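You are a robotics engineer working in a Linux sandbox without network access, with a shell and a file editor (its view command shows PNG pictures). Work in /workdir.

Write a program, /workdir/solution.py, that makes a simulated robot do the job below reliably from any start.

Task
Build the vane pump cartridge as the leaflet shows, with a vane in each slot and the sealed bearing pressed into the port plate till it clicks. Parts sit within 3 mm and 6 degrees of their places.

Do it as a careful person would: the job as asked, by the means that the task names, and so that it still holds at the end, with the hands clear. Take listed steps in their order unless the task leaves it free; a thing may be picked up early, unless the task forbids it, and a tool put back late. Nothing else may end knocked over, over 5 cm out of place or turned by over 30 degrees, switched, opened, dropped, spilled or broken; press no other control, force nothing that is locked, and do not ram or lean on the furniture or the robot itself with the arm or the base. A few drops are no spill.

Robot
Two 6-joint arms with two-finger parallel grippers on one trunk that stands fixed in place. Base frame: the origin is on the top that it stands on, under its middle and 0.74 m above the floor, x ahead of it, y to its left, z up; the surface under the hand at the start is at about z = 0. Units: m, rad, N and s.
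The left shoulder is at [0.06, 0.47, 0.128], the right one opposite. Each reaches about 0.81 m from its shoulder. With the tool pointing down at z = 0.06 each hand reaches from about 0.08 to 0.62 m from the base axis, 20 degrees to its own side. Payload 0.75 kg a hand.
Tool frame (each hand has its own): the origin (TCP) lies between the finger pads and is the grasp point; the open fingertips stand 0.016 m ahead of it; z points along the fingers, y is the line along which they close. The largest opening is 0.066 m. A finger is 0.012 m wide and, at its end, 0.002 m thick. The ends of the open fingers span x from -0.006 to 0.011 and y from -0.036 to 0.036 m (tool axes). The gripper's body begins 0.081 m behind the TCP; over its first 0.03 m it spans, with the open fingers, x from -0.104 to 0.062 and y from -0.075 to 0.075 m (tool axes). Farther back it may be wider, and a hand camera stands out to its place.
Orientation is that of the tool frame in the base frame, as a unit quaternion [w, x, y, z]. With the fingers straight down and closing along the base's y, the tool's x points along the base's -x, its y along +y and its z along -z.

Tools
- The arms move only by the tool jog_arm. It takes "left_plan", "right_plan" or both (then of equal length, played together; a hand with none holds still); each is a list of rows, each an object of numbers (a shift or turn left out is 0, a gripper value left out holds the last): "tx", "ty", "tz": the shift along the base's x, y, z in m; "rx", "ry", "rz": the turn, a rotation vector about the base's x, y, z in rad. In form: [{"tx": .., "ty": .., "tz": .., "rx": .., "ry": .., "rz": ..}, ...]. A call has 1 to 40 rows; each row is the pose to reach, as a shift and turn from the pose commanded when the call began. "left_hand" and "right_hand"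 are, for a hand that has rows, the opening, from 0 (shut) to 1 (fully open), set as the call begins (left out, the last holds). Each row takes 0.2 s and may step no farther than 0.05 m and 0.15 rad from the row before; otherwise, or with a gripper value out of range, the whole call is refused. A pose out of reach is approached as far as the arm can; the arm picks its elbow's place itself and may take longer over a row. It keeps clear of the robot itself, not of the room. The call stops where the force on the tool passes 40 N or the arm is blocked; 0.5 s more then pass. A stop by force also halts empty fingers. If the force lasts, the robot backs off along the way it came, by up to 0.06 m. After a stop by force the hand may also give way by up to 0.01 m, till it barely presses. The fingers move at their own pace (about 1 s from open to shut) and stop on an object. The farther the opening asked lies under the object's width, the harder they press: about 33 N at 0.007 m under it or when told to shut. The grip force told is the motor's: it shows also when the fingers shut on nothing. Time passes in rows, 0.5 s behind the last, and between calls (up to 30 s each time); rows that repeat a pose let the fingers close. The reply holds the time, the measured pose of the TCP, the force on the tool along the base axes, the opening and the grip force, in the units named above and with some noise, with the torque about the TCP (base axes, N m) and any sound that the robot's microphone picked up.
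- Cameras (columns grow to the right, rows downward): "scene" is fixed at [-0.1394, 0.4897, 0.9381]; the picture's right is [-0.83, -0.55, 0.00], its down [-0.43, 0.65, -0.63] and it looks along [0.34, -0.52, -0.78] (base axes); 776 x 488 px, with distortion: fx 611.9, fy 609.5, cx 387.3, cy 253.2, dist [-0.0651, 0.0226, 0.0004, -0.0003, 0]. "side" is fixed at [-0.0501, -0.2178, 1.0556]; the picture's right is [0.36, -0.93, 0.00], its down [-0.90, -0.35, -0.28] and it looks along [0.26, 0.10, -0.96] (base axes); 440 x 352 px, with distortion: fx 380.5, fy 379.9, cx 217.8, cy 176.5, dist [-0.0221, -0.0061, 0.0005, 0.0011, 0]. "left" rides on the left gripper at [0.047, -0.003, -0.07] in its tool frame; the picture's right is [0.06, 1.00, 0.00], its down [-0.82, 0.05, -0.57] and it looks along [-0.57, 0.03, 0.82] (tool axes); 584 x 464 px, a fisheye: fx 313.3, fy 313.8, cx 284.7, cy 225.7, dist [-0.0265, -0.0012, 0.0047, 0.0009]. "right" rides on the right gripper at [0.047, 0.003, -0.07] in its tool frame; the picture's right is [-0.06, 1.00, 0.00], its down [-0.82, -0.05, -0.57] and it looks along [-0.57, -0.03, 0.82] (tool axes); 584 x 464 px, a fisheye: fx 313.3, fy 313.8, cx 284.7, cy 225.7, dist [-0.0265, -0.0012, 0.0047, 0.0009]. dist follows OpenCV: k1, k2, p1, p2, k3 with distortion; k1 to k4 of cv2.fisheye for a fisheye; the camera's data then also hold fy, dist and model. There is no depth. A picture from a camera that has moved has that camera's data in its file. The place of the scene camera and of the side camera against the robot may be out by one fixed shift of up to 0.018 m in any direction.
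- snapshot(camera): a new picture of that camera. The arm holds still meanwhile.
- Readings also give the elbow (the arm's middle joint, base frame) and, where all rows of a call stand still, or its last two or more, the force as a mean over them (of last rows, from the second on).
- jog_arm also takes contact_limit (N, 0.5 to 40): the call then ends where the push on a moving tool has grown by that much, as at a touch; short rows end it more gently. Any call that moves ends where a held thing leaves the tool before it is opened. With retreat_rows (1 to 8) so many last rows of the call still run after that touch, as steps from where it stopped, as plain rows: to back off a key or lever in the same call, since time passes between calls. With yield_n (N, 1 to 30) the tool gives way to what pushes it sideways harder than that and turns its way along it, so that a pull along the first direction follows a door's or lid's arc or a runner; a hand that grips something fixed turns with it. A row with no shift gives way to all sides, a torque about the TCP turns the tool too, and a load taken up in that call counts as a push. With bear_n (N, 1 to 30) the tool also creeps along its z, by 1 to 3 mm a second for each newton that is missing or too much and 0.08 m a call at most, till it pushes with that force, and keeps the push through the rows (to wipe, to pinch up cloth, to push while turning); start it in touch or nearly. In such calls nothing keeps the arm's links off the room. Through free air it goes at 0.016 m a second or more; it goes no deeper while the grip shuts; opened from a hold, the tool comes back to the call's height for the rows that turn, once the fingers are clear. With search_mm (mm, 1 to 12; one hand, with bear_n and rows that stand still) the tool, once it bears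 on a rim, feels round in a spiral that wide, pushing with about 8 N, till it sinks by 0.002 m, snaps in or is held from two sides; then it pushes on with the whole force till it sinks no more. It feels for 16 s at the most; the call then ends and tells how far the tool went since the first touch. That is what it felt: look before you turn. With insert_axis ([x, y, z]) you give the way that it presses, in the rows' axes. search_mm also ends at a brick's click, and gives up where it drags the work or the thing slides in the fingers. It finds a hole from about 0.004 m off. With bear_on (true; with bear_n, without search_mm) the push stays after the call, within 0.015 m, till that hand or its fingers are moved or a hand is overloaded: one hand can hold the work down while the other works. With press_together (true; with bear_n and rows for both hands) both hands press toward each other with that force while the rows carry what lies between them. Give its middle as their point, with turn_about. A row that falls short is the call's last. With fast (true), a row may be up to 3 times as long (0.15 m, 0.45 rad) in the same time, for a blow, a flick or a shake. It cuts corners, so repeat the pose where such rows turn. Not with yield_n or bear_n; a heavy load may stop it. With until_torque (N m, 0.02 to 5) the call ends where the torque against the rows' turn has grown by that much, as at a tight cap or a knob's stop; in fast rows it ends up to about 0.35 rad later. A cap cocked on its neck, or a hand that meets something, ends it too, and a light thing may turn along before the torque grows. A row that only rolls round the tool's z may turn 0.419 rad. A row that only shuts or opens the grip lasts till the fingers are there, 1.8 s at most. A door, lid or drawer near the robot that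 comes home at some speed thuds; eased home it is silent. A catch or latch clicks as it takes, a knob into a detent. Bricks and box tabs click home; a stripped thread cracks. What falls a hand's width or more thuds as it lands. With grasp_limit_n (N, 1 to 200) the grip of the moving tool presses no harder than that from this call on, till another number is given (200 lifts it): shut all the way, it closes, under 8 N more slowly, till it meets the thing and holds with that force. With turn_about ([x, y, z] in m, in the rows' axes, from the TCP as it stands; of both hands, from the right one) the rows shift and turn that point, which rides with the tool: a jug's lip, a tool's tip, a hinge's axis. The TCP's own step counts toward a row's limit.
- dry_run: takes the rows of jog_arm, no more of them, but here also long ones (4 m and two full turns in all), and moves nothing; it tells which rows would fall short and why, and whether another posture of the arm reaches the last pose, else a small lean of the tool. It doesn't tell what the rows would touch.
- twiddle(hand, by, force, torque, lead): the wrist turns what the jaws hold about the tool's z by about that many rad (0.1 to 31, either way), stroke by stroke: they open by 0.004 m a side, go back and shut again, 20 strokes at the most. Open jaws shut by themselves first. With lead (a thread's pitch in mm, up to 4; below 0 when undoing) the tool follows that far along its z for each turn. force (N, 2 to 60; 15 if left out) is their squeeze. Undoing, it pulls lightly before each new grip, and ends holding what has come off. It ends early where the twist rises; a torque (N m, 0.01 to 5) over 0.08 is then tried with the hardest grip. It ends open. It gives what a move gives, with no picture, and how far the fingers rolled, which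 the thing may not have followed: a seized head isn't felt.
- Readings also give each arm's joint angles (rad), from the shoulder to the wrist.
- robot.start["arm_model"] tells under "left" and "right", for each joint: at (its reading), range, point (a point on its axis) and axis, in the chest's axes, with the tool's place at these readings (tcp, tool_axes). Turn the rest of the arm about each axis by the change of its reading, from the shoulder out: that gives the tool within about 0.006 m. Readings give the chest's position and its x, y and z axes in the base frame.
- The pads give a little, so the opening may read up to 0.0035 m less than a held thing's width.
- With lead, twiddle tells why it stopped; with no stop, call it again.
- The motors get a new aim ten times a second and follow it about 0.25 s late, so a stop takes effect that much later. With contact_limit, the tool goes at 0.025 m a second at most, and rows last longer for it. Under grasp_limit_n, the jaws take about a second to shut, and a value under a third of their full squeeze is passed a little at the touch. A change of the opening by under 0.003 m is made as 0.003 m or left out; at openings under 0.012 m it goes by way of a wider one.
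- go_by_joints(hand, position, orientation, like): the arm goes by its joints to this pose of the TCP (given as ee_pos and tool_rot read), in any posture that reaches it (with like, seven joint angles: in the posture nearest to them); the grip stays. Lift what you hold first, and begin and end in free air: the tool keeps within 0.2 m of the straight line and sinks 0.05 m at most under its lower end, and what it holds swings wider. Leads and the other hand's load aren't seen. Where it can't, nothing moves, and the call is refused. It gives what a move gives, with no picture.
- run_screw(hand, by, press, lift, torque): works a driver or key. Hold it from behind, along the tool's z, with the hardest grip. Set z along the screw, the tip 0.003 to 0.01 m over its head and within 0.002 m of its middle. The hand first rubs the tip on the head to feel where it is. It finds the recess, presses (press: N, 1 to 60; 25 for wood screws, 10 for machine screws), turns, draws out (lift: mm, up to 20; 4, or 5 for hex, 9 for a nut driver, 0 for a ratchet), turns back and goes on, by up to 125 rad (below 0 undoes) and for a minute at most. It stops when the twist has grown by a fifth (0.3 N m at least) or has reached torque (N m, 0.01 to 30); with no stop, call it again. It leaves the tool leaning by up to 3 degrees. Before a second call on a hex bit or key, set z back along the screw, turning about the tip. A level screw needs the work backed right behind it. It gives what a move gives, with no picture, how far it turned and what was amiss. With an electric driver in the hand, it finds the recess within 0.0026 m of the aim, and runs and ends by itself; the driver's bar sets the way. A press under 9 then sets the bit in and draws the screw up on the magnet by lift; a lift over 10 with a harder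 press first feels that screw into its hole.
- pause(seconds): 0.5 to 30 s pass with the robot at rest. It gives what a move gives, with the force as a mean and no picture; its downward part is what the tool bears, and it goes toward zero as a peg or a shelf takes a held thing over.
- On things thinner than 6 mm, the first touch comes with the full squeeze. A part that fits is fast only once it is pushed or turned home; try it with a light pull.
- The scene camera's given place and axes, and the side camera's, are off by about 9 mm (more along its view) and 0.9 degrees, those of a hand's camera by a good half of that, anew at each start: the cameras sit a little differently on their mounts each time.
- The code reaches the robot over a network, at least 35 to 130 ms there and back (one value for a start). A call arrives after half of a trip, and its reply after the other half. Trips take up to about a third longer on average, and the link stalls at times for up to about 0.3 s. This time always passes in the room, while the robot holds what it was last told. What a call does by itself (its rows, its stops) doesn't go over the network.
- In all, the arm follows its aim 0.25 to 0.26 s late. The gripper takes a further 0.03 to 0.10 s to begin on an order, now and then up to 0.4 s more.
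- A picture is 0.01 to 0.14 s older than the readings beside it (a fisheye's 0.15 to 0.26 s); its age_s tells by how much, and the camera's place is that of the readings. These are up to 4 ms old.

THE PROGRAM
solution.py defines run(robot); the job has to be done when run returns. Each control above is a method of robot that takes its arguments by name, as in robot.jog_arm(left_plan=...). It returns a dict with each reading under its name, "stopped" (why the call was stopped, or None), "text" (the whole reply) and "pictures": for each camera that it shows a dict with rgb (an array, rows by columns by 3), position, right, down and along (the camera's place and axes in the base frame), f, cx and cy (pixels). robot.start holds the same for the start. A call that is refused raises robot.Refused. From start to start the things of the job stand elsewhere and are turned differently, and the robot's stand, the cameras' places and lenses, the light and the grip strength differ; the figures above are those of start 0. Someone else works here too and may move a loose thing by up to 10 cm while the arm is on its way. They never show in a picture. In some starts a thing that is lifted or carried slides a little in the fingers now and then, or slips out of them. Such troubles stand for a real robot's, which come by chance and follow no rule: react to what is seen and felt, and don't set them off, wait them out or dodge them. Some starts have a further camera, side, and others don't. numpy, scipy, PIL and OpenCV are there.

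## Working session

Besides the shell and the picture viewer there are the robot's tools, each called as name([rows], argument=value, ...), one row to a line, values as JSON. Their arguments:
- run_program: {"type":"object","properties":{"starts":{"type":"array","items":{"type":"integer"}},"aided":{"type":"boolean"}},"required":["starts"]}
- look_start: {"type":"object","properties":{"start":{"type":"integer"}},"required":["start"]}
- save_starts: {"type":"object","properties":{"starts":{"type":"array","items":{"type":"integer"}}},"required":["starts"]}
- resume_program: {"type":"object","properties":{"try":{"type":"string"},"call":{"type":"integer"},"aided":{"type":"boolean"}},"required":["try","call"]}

Start 0 reads:
clock: 0.0
left_ee_pos: [0.3954, 0.4702, 0.2715]
left_tool_rot: [-0.01, -0.002, 1.0, 0.002]
left_force: [0.0, -1.0, 0.1]
left_ft_torque: [0.01, -0.01, 0.01]
left_grip_width: 0.0659
left_grip_force: 0.0
left_joint angles: [0.002, -0.058, 0.0, 1.492, -0.003, 1.726, 0.003]
left_elbow: [0.1021, 0.47, 0.4309]
right_ee_pos: [0.3338, -0.3672, 0.2792]
right_tool_rot: [-0.008, 0.0, 1.0, -0.003]
right_force: [0.2, -0.2, 0.2]
right_ft_torque: [-0.04, 0.01, 0.04]
right_grip_width: 0.0659
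right_grip_force: 0.1
right_joint angles: [0.36, -0.199, 0.0, 1.62, 0.002, 1.738, 0.358]
right_elbow: [0.059, -0.4699, 0.4341]
chest position: [0.0001, -0.0, 0.128]
chest axes: [[1.0, 0.0, 0.0], [0.0, 1.0, 0.0], [0.0, 0.0, 1.0]]
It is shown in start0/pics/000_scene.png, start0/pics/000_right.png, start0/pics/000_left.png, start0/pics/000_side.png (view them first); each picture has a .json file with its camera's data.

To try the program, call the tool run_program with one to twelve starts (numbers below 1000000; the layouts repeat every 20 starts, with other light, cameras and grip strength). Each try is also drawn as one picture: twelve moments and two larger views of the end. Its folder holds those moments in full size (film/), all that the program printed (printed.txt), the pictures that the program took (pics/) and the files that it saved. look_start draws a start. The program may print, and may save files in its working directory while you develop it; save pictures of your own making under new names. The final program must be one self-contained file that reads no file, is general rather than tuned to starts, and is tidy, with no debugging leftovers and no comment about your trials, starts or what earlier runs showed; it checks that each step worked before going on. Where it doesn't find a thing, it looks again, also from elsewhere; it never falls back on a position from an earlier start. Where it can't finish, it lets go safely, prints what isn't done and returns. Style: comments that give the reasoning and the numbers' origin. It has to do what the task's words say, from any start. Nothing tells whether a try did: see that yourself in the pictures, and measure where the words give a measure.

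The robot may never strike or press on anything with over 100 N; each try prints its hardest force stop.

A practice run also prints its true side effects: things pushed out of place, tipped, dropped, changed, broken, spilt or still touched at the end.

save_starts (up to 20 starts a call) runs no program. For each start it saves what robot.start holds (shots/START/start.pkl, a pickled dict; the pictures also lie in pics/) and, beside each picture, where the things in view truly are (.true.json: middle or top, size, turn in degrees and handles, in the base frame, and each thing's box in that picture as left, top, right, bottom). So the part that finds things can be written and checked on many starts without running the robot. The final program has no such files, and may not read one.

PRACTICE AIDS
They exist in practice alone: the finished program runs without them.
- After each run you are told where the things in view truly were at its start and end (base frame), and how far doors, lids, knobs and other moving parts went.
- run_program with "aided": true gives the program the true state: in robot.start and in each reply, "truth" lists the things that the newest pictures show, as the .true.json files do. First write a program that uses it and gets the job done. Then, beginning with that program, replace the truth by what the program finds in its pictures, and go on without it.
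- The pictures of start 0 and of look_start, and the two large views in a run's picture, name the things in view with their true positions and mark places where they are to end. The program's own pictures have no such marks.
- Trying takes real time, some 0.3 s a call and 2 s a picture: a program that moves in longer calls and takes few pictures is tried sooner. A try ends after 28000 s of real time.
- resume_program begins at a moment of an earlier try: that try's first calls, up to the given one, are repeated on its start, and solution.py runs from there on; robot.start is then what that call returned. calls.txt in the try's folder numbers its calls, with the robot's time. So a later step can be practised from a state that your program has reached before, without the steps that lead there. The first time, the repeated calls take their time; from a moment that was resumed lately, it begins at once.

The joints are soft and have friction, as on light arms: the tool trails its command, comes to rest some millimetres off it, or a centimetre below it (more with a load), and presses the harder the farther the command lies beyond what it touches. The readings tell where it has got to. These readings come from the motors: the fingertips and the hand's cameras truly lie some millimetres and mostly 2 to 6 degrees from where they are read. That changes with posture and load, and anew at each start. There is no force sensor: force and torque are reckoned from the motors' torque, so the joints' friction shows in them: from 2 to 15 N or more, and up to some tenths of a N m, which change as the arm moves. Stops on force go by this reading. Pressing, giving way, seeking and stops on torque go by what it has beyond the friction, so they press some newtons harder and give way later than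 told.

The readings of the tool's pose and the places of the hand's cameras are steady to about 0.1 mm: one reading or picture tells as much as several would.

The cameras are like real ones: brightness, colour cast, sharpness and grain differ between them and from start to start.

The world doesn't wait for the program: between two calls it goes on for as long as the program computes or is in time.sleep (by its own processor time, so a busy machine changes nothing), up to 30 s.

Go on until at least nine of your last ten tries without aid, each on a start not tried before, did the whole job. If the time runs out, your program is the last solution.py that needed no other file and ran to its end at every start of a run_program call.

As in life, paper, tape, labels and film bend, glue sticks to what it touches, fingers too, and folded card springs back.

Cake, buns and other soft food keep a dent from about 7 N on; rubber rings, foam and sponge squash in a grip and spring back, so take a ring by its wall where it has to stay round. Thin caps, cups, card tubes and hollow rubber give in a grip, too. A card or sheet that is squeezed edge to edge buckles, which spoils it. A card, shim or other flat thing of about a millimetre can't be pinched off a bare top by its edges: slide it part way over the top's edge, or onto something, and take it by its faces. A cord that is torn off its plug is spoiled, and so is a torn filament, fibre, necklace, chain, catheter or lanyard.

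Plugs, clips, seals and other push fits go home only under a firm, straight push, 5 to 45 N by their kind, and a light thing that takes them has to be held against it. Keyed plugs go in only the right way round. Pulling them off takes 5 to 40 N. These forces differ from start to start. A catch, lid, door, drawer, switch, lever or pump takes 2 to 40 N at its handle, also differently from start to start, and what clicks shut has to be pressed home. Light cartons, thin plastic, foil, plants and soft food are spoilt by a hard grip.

```bash
cd /workdir && ls -laR . | head -50 && for f in start0/pics/*.json; do echo $f; cat $f; echo; done; nproc; free -g; python3 -c "import cv2, scipy, numpy; print(cv2.__version__, scipy.__version__, numpy.__version__)"
```

```text
.:
total 16
drwxr-xr-x  4 agent agent 4096 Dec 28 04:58 .
drwxr-xr-x 22 root  root  4096 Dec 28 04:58 ..
drwxr-xr-x  2 agent agent 4096 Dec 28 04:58 pics
drwxr-xr-x  3 agent agent 4096 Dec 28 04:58 start0

./pics:
total 8
drwxr-xr-x 2 agent agent 4096 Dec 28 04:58 .
drwxr-xr-x 4 agent agent 4096 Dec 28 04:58 ..

./start0:
total 12
drwxr-xr-x 3 agent agent 4096 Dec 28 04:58 .
drwxr-xr-x 4 agent agent 4096 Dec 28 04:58 ..
drwxr-xr-x 2 agent agent 4096 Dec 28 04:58 pics

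./start0/pics:
total 1540
drwxr-xr-x 2 agent agent   4096 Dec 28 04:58 .
drwxr-xr-x 3 agent agent   4096 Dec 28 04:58 ..
-rw-r--r-- 1 agent agent    272 Jan  1  1970 000_left.json
-rw-r--r-- 1 agent agent 397077 Jan  1  1970 000_left.png
-rw-r--r-- 1 agent agent    276 Jan  1  1970 000_right.json
-rw-r--r-- 1 agent agent 324802 Jan  1  1970 000_right.png
-rw-r--r-- 1 agent agent    278 Jan  1  1970 000_scene.json
-rw-r--r-- 1 agent agent 560008 Jan  1  1970 000_scene.png
-rw-r--r-- 1 agent agent    277 Jan  1  1970 000_side.json
-rw-r--r-- 1 agent agent 262926 Jan  1  1970 000_side.png
start0/pics/000_left.json
{"position": [0.35, 0.4674, 0.3422], "right": [-0.0624, 0.998, 0.0047], "down": [0.8276, 0.0491, 0.5591], "along": [0.5577, 0.0388, -0.8291], "f": 313.3, "cx": 284.7, "cy": 225.7, "fy": 313.8, "dist": [-0.0265, -0.0012, 0.0047, 0.0009], "model": "fisheye", "age_s": 0.174}
start0/pics/000_right.json
{"position": [0.2878, -0.3636, 0.349], "right": [0.0598, 0.9982, -0.0054], "down": [0.8256, -0.0464, 0.5624], "along": [0.5612, -0.038, -0.8269], "f": 313.3, "cx": 284.7, "cy": 225.7, "fy": 313.8, "dist": [-0.0265, -0.0012, 0.0047, 0.0009], "model": "fisheye", "age_s": 0.234}
start0/pics/000_scene.json
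{"position": [-0.1394, 0.4897, 0.9381], "right": [-0.835, -0.5503, 0.0], "down": [-0.4295, 0.6518, -0.6251], "along": [0.3439, -0.5219, -0.7806], "f": 611.9, "cx": 387.3, "cy": 253.2, "fy": 609.5, "dist": [-0.0651, 0.0226, 0.0004, -0.0003, 0], "model": "radial", "age_s": 0.101}
start0/pics/000_side.json
{"position": [-0.0501, -0.2178, 1.0556], "right": [0.3624, -0.932, 0.0], "down": [-0.8953, -0.3482, -0.2779], "along": [0.259, 0.1007, -0.9606], "f": 380.5, "cx": 217.8, "cy": 176.5, "fy": 379.9, "dist": [-0.0221, -0.0061, 0.0005, 0.0011, 0], "model": "radial", "age_s": 0.082}
2
               total        used        free      shared  buff/cache   available
Mem:               3           0           3           0           0           3
Swap:              0           0           0
4.12.0 1.16.1 2.3.5
```

View /workdir/start0/pics/000_scene.png

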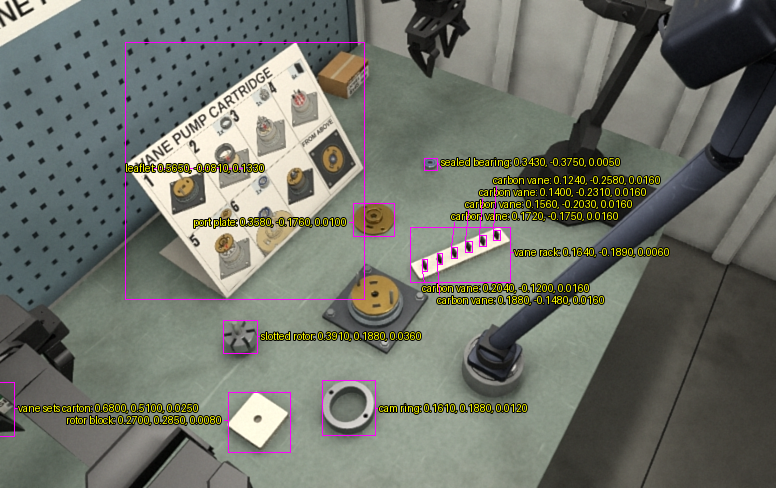

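View /workdir/start0/pics/000_right.png

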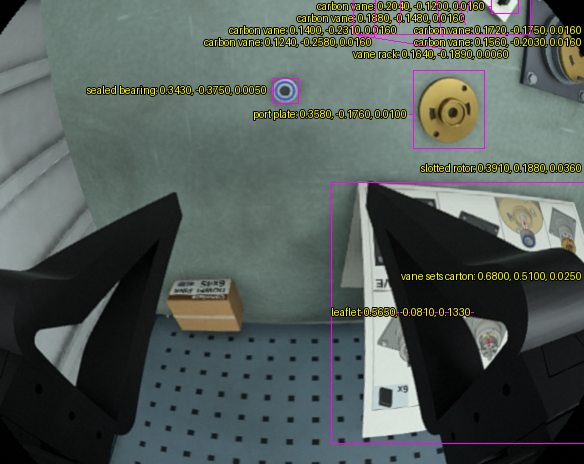

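View /workdir/start0/pics/000_left.png

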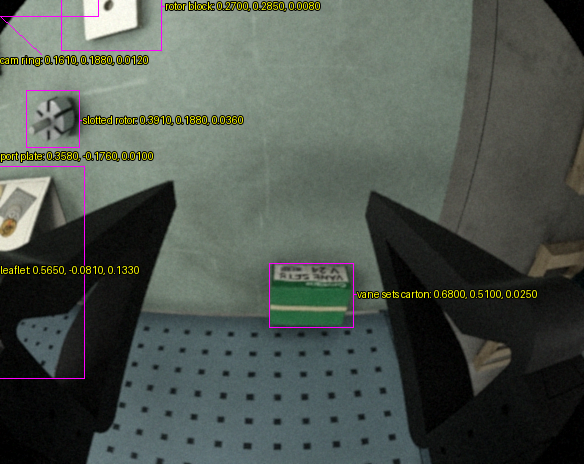

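View /workdir/start0/pics/000_side.png

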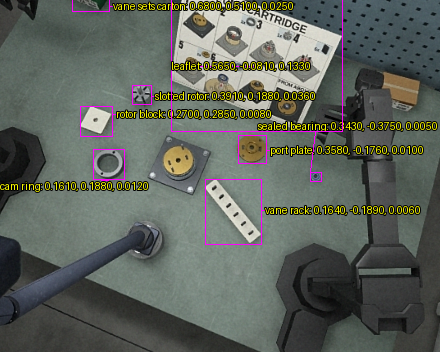

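save_starts(starts=[0,1,2,3,4,5,6,7,8,9,10,11,12,13,14,15,16,17,18,19])

```text
shots/0: start.pkl, pics/000_scene.true.json, pics/000_right.true.json, pics/000_left.true.json, pics/000_side.true.json
shots/1: start.pkl, pics/000_scene.true.json, pics/000_right.true.json, pics/000_left.true.json, pics/000_side.true.json
shots/2: start.pkl, pics/000_scene.true.json, pics/000_right.true.json, pics/000_left.true.json, pics/000_side.true.json
shots/3: start.pkl, pics/000_scene.true.json, pics/000_right.true.json, pics/000_left.true.json, pics/000_side.true.json
shots/4: start.pkl, pics/000_scene.true.json, pics/000_right.true.json, pics/000_left.true.json, pics/000_side.true.json
shots/5: start.pkl, pics/000_scene.true.json, pics/000_right.true.json, pics/000_left.true.json, pics/000_side.true.json
shots/6: start.pkl, pics/000_scene.true.json, pics/000_right.true.json, pics/000_left.true.json, pics/000_side.true.json
shots/7: start.pkl, pics/000_scene.true.json, pics/000_right.true.json, pics/000_left.true.json, pics/000_side.true.json
shots/8: start.pkl, pics/000_scene.true.json, pics/000_right.true.json, pics/000_left.true.json, pics/000_side.true.json
shots/9: start.pkl, pics/000_scene.true.json, pics/000_right.true.json, pics/000_left.true.json, pics/000_side.true.json
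shots/10: start.pkl, pics/000_scene.true.json, pics/000_right.true.json, pics/000_left.true.json, pics/000_side.true.json
shots/11: start.pkl, pics/000_scene.true.json, pics/000_right.true.json, pics/000_left.true.json, pics/000_side.true.json
shots/12: start.pkl, pics/000_scene.true.json, pics/000_right.true.json, pics/000_left.true.json, pics/000_side.true.json
shots/13: start.pkl, pics/000_scene.true.json, pics/000_right.true.json, pics/000_left.true.json, pics/000_side.true.json
shots/14: start.pkl, pics/000_scene.true.json, pics/000_right.true.json, pics/000_left.true.json, pics/000_side.true.json
shots/15: start.pkl, pics/000_scene.true.json, pics/000_right.true.json, pics/000_left.true.json, pics/000_side.true.json
shots/16: start.pkl, pics/000_scene.true.json, pics/000_right.true.json, pics/000_left.true.json, pics/000_side.true.json
shots/17: start.pkl, pics/000_scene.true.json, pics/000_right.true.json, pics/000_left.true.json, pics/000_side.true.json
shots/18: start.pkl, pics/000_scene.true.json, pics/000_right.true.json, pics/000_left.true.json, pics/000_side.true.json
shots/19: start.pkl, pics/000_scene.true.json, pics/000_right.true.json, pics/000_left.true.json, pics/000_side.true.json
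```

```bash
cd /workdir && ls shots/0 shots/0/pics; cat shots/0/pics/000_scene.true.json; echo; python3 -c "
import pickle
s=pickle.load(open('shots/0/start.pkl','rb'))
for k,v in s.items():
    if k=='pictures':
        for c,p in v.items(): print(c,{a:(b if a!='rgb' else b.shape) for a,b in p.items()})
    else: print(k,':',v)
"
```

```text
shots/0:
pics
start.pkl

shots/0/pics:
000_left.json
000_left.png
000_left.true.json
000_right.json
000_right.png
000_right.true.json
000_scene.json
000_scene.png
000_scene.true.json
000_side.json
000_side.png
000_side.true.json
{"time_s": 0.0, "things": [{"name": "cam ring", "centre": [0.161, 0.188, 0.012], "size": [0.084, 0.084, 0.024], "yaw": 87.0, "tilt": 0, "foot_top_z": [0.0, 0.024], "box": [322, 380, 375, 435]}, {"name": "slotted rotor", "centre": [0.391, 0.188, 0.036], "size": [0.054, 0.054, 0.072], "yaw": 44.0, "tilt": 0, "foot_top_z": [0.0, 0.072], "box": [223, 320, 257, 353]}, {"name": "carbon vane", "centre": [0.204, -0.12, 0.016], "size": [0.014, 0.005, 0.024], "yaw": -30.0, "tilt": 0, "foot_top_z": [0.004, 0.028], "box": [422, 259, 427, 271]}, {"name": "carbon vane", "centre": [0.188, -0.148, 0.016], "size": [0.014, 0.005, 0.024], "yaw": -30.0, "tilt": 0, "foot_top_z": [0.004, 0.028], "box": [437, 253, 442, 264]}, {"name": "carbon vane", "centre": [0.172, -0.175, 0.016], "size": [0.014, 0.005, 0.024], "yaw": -30.0, "tilt": 0, "foot_top_z": [0.004, 0.028], "box": [451, 247, 457, 258]}, {"name": "carbon vane", "centre": [0.156, -0.203, 0.016], "size": [0.014, 0.005, 0.024], "yaw": -30.0, "tilt": 0, "foot_top_z": [0.004, 0.028], "box": [465, 241, 472, 252]}, {"name": "carbon vane", "centre": [0.14, -0.231, 0.016], "size": [0.014, 0.005, 0.024], "yaw": -30.0, "tilt": 0, "foot_top_z": [0.004, 0.028], "box": [479, 235, 486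, 246]}, {"name": "carbon vane", "centre": [0.124, -0.258, 0.016], "size": [0.014, 0.005, 0.024], "yaw": -30.0, "tilt": 0, "foot_top_z": [0.004, 0.028], "box": [493, 230, 500, 240]}, {"name": "port plate", "centre": [0.358, -0.176, 0.01], "size": [0.084, 0.084, 0.019], "yaw": 64.0, "tilt": 0, "foot_top_z": [0.0, 0.019], "box": [353, 203, 394, 236]}, {"name": "sealed bearing", "centre": [0.343, -0.375, 0.005], "size": [0.028, 0.028, 0.01], "yaw": -66.0, "tilt": 0, "foot_top_z": [0.0, 0.01], "box": [424, 158, 437, 170]}, {"name": "rotor block", "centre": [0.27, 0.285, 0.008], "size": [0.07, 0.07, 0.016], "yaw": -90.0, "tilt": 0, "foot_top_z": [0.0, 0.016], "box": [228, 392, 290, 452]}, {"name": "vane rack", "centre": [0.164, -0.189, 0.006], "size": [0.2, 0.04, 0.012], "yaw": -120.0, "tilt": 0, "foot_top_z": [0.0, 0.012], "box": [410, 227, 510, 282]}, {"name": "vane sets carton", "centre": [0.68, 0.51, 0.025], "size": [0.11, 0.08, 0.05], "yaw": -94.0, "tilt": 0, "foot_top_z": [0.0, 0.05], "box": [-22, 382, 14, 436]}, {"name": "leaflet", "centre": [0.565, -0.081, 0.133], "size": [0.42, 0.193, 0.265], "yaw": -92.0, "tilt": 0, "foot_top_z": [0.0, 0.265], "box": [125, 42, 364, 299]}]}
stopped : None
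text : clock: 0.0
left_ee_pos: [0.3954, 0.4702, 0.2715]
left_tool_rot: [-0.01, -0.002, 1.0, 0.002]
left_force: [0.0, -1.0, 0.1]
left_ft_torque: [0.01, -0.01, 0.01]
left_grip_width: 0.0659
left_grip_force: 0.0
left_joint angles: [0.002, -0.058, 0.0, 1.492, -0.003, 1.726, 0.003]
left_elbow: [0.1021, 0.47, 0.4309]
right_ee_pos: [0.3338, -0.3672, 0.2792]
right_tool_rot: [-0.008, 0.0, 1.0, -0.003]
right_force: [0.2, -0.2, 0.2]
right_ft_torque: [-0.04, 0.01, 0.04]
right_grip_width: 0.0659
right_grip_force: 0.1
right_joint angles: [0.36, -0.199, 0.0, 1.62, 0.002, 1.738, 0.358]
right_elbow: [0.059, -0.4699, 0.4341]
chest position: [0.0001, -0.0, 0.128]
chest axes: [[1.0, 0.0, 0.0], [0.0, 1.0, 0.0], [0.0, 0.0, 1.0]]
clock : 0.0
left_ee_pos : [0.3954, 0.4702, 0.2715]
left_tool_rot : [-0.01, -0.002, 1.0, 0.002]
left_force : [0.0, -1.0, 0.1]
left_ft_torque : [0.01, -0.01, 0.01]
left_grip_width : 0.0659
left_grip_force : 0.0
left_joint angles : [0.002, -0.058, 0.0, 1.492, -0.003, 1.726, 0.003]
left_elbow : [0.1021, 0.47, 0.4309]
right_ee_pos : [0.3338, -0.3672, 0.2792]
right_tool_rot : [-0.008, 0.0, 1.0, -0.003]
right_force : [0.2, -0.2, 0.2]
right_ft_torque : [-0.04, 0.01, 0.04]
right_grip_width : 0.0659
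right_grip_force : 0.1
right_joint angles : [0.36, -0.199, 0.0, 1.62, 0.002, 1.738, 0.358]
right_elbow : [0.059, -0.4699, 0.4341]
chest position : [0.0001, -0.0, 0.128]
chest axes : [[1.0, 0.0, 0.0], [0.0, 1.0, 0.0], [0.0, 0.0, 1.0]]
scene {'position': array([-0.1394,  0.4897,  0.9381]), 'right': array([-0.835 , -0.5503,  0.    ]), 'down': array([-0.4295,  0.6518, -0.6251]), 'along': array([ 0.3439, -0.5219, -0.7806]), 'f': 611.9, 'cx': 387.3, 'cy': 253.2, 'fy': 609.5, 'dist': array([-0.0651,  0.0226,  0.0004, -0.0003,  0.    ]), 'model': 'radial', 'age_s': 0.101, 'rgb': (488, 776, 3)}
right {'position': array([ 0.2878, -0.3636,  0.349 ]), 'right': array([ 0.0598,  0.9982, -0.0054]), 'down': array([ 0.8256, -0.0464,  0.5624]), 'along': array([ 0.5612, -0.038 , -0.8269]), 'f': 313.3, 'cx': 284.7, 'cy': 225.7, 'fy': 313.8, 'dist': array([-0.0265, -0.0012,  0.0047,  0.0009]), 'model': 'fisheye', 'age_s': 0.234, 'rgb': (464, 584, 3)}
left {'position': array([0.35  , 0.4674, 0.3422]), 'right': array([-0.0624,  0.998 ,  0.0047]), 'down': array([0.8276, 0.0491, 0.5591]), 'along': array([ 0.5577,  0.0388, -0.8291]), 'f': 313.3, 'cx': 284.7, 'cy': 225.7, 'fy': 313.8, 'dist': array([-0.0265, -0.0012,  0.0047,  0.0009]), 'model': 'fisheye', 'age_s': 0.174, 'rgb': (464, 584, 3)}
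side {'position': array([-0.0501, -0.2178,  1.0556]), 'right': array([ 0.3624, -0.932 ,  0.    ]), 'down': array([-0.8953, -0.3482, -0.2779]), 'along': array([ 0.259 ,  0.1007, -0.9606]), 'f': 380.5, 'cx': 217.8, 'cy': 176.5, 'fy': 379.9, 'dist': array([-0.0221, -0.0061,  0.0005,  0.0011,  0.    ]), 'model': 'radial', 'age_s': 0.082, 'rgb': (352, 440, 3)}
arm_model : {'left': {'at': [0.00087, -0.0569, 0.0, 1.49278, -0.00279, 1.72631, 0.00279], 'range': [[-3.05433, 3.05433], [-1.81514, 1.22173], [0.0, 0.0], [0.03491, 3.10669], [-3.05433, 3.05433], [-1.8326, 2.19911], [-3.05433, 3.05433]], 'point': [[0.06, 0.47, -0.048], [0.06, 0.47, 0.0], [0.06, 0.47, 0.0], [0.1024, 0.47, 0.3029], [0.3006, 0.4698, 0.3298], [0.3997, 0.4697, 0.3433], [0.3975, 0.47, 0.2386]], 'axis': [[0.0, 0.0, -1.0], [0.001, 1.0, 0.0], [0.0, 0.0, 0.0], [0.001, 1.0, 0.0], [-0.9909, 0.0009, -0.1345], [0.0006, 1.0, 0.0028], [0.0205, -0.0028, 0.9998]], 'slides': [False, False, False, False, False, False, False], 'tcp': [0.3956, 0.4702, 0.1436], 'tool_axes': [[-0.9998, -0.003, 0.0197], [-0.0029, 1.0, 0.0028], [-0.0197, 0.0028, -0.9998]]}, 'right': {'at': [0.35901, -0.19844, 0.0, 1.61897, 0.00087, 1.73852, 0.35814], 'range': [[-3.05433, 3.05433], [-1.81514, 1.22173], [0.0, 0.0], [0.03491, 3.10669], [-3.05433, 3.05433], [-1.8326, 2.19911], [-3.05433, 3.05433]], 'point': [[0.06, -0.47, -0.048], [0.06, -0.47, 0.0], [0.06, -0.47, 0.0], [0.0593, -0.4703, 0.3059], [0.2444, -0.4008, 0.3358], [0.337, -0.366, 0.3508], [0.3353, -0.3666, 0.246]], 'axis': [[0.0, 0.0, 1.0], [-0.3514, 0.9362, 0.0], [0.0, 0.0, 0.0], [-0.3514, 0.9362, 0.0], [0.9257, 0.3474, 0.1496], [-0.3515, 0.9362, 0.0009], [-0.0167, -0.0053, -0.9998]], 'slides': [False, False, False, False, False, False, False], 'tcp': [0.3337, -0.3671, 0.1511], 'tool_axes':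 [[-0.9999, -0.0002, 0.0159], [-0.0002, 1.0, -0.0053], [-0.0159, -0.0053, -0.9999]]}}
```

```bash
cd /workdir && python3 -c "
import pickle, cv2, numpy as np
ims=[]
for i in range(20):
    s=pickle.load(open(f'shots/{i}/start.pkl','rb'))
    p=s['pictures']
    print(i, list(p), p['scene']['rgb'].shape, p['scene']['position'], p['scene']['f'], p['left']['rgb'].shape, p['left']['f'], s['left_ee_pos'], s['right_ee_pos'])
    im=cv2.resize(p['scene']['rgb'][:,:,::-1],(776,488))
    cv2.putText(im,str(i),(10,30),0,1,(0,0,255),2)
    ims.append(im)
for k in range(5):
    m=np.vstack([np.hstack(ims[4*k:4*k+2]),np.hstack(ims[4*k+2:4*k+4])])
    cv2.imwrite(f'/tmp/m{k}.png',m)
"
```

```text
0 ['scene', 'right', 'left', 'side'] (488, 776, 3) [-0.1394  0.4897  0.9381] 611.9 (464, 584, 3) 313.3 [0.3954, 0.4702, 0.2715] [0.3338, -0.3672, 0.2792]
1 ['scene', 'right', 'left', 'side'] (488, 776, 3) [-0.1294  0.407   0.8232] 637.0 (464, 584, 3) 313.3 [0.2869, 0.0239, 0.2423] [0.2713, -0.2278, 0.3118]
2 ['scene', 'right', 'left', 'side'] (488, 776, 3) [-0.294   0.7813  0.9118] 637.0 (464, 584, 3) 313.3 [0.333, 0.1193, 0.244] [0.3296, -0.1243, 0.2439]
3 ['scene', 'right', 'left', 'side'] (488, 776, 3) [-0.2599 -0.4323  0.7443] 637.0 (464, 584, 3) 313.3 [0.3437, 0.0797, 0.2429] [0.3457, -0.2347, 0.2447]
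4 ['scene', 'right', 'left', 'side'] (488, 776, 3) [0.7721 0.4096 0.5928] 589.3 (464, 584, 3) 313.3 [0.2784, 0.0766, 0.2776] [0.3522, -0.225, 0.2448]
5 ['scene', 'right', 'left', 'side'] (488, 776, 3) [-0.1312  0.677   0.7371] 614.6 (464, 584, 3) 313.3 [0.396, 0.4691, 0.2875] [0.3139, -0.473, 0.2937]
6 ['scene', 'right', 'left', 'side'] (488, 776, 3) [-0.2531  0.6206  1.1212] 637.0 (464, 584, 3) 313.3 [0.2867, 0.0305, 0.2425] [0.3013, -0.1846, 0.2452]
7 ['scene', 'right', 'left', 'side'] (488, 776, 3) [-0.3047  0.6607  1.1142] 637.0 (464, 584, 3) 313.3 [0.3345, 0.1124, 0.2429] [0.3051, -0.1775, 0.2447]
8 ['scene', 'right', 'left', 'side'] (488, 776, 3) [ 0.7696 -0.4473  0.562 ] 564.2 (464, 584, 3) 313.3 [0.3412, 0.0893, 0.2428] [0.2979, -0.191, 0.2828]
9 ['scene', 'right', 'left', 'side'] (488, 776, 3) [-0.1963  0.6232  1.1272] 637.0 (464, 584, 3) 313.3 [0.3151, 0.1607, 0.2664] [0.2722, -0.093, 0.2806]
10 ['scene', 'right', 'left', 'side'] (488, 776, 3) [0.1129 0.4293 0.8028] 593.5 (464, 584, 3) 313.3 [0.2791, 0.0745, 0.2874] [0.3014, -0.1851, 0.2823]
11 ['scene', 'right', 'left', 'side'] (488, 776, 3) [-0.1087  0.5218  0.8764] 637.0 (464, 584, 3) 313.3 [0.3962, 0.4715, 0.2931] [0.3795, -0.4256, 0.3001]
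12 ['scene', 'right', 'left', 'side'] (488, 776, 3) [0.7797 0.2737 0.7468] 564.3 (464, 584, 3) 313.3 [0.304, 0.1813, 0.2649] [0.3355, -0.1074, 0.2673]
13 ['scene', 'right', 'left', 'side'] (488, 776, 3) [-0.1492  0.5951  0.7976] 621.0 (464, 584, 3) 313.3 [0.3437, 0.0807, 0.2429] [0.3057, -0.1765, 0.2444]
14 ['scene', 'right', 'left', 'side'] (488, 776, 3) [0.0024 0.5011 0.8477] 636.9 (464, 584, 3) 313.3 [0.3275, 0.1325, 0.2439] [0.3492, -0.2298, 0.2455]
15 ['scene', 'right', 'left', 'side'] (488, 776, 3) [-0.1691  0.5517  1.1275] 637.0 (464, 584, 3) 313.3 [0.2825, 0.0625, 0.275] [0.3087, -0.1711, 0.2447]
16 ['scene', 'right', 'left', 'side'] (488, 776, 3) [ 0.8276 -0.2481  0.652 ] 491.9 (464, 584, 3) 313.3 [0.3326, 0.1187, 0.2437] [0.3076, -0.1743, 0.28]
17 ['scene', 'right', 'left', 'side'] (488, 776, 3) [ 0.7066 -0.3643  0.7511] 610.5 (464, 584, 3) 313.3 [0.2812, 0.2148, 0.2971] [0.28, -0.068, 0.2869]
18 ['scene', 'right', 'left', 'side'] (488, 776, 3) [-0.2226 -0.3368  0.7793] 637.0 (464, 584, 3) 313.3 [0.3131, 0.1639, 0.2693] [0.339, -0.095, 0.243]
19 ['scene', 'right', 'left', 'side'] (488, 776, 3) [-0.3028 -0.584   0.6748] 637.0 (464, 584, 3) 313.3 [0.3237, 0.1418, 0.2436] [0.3321, -0.1166, 0.2434]
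```

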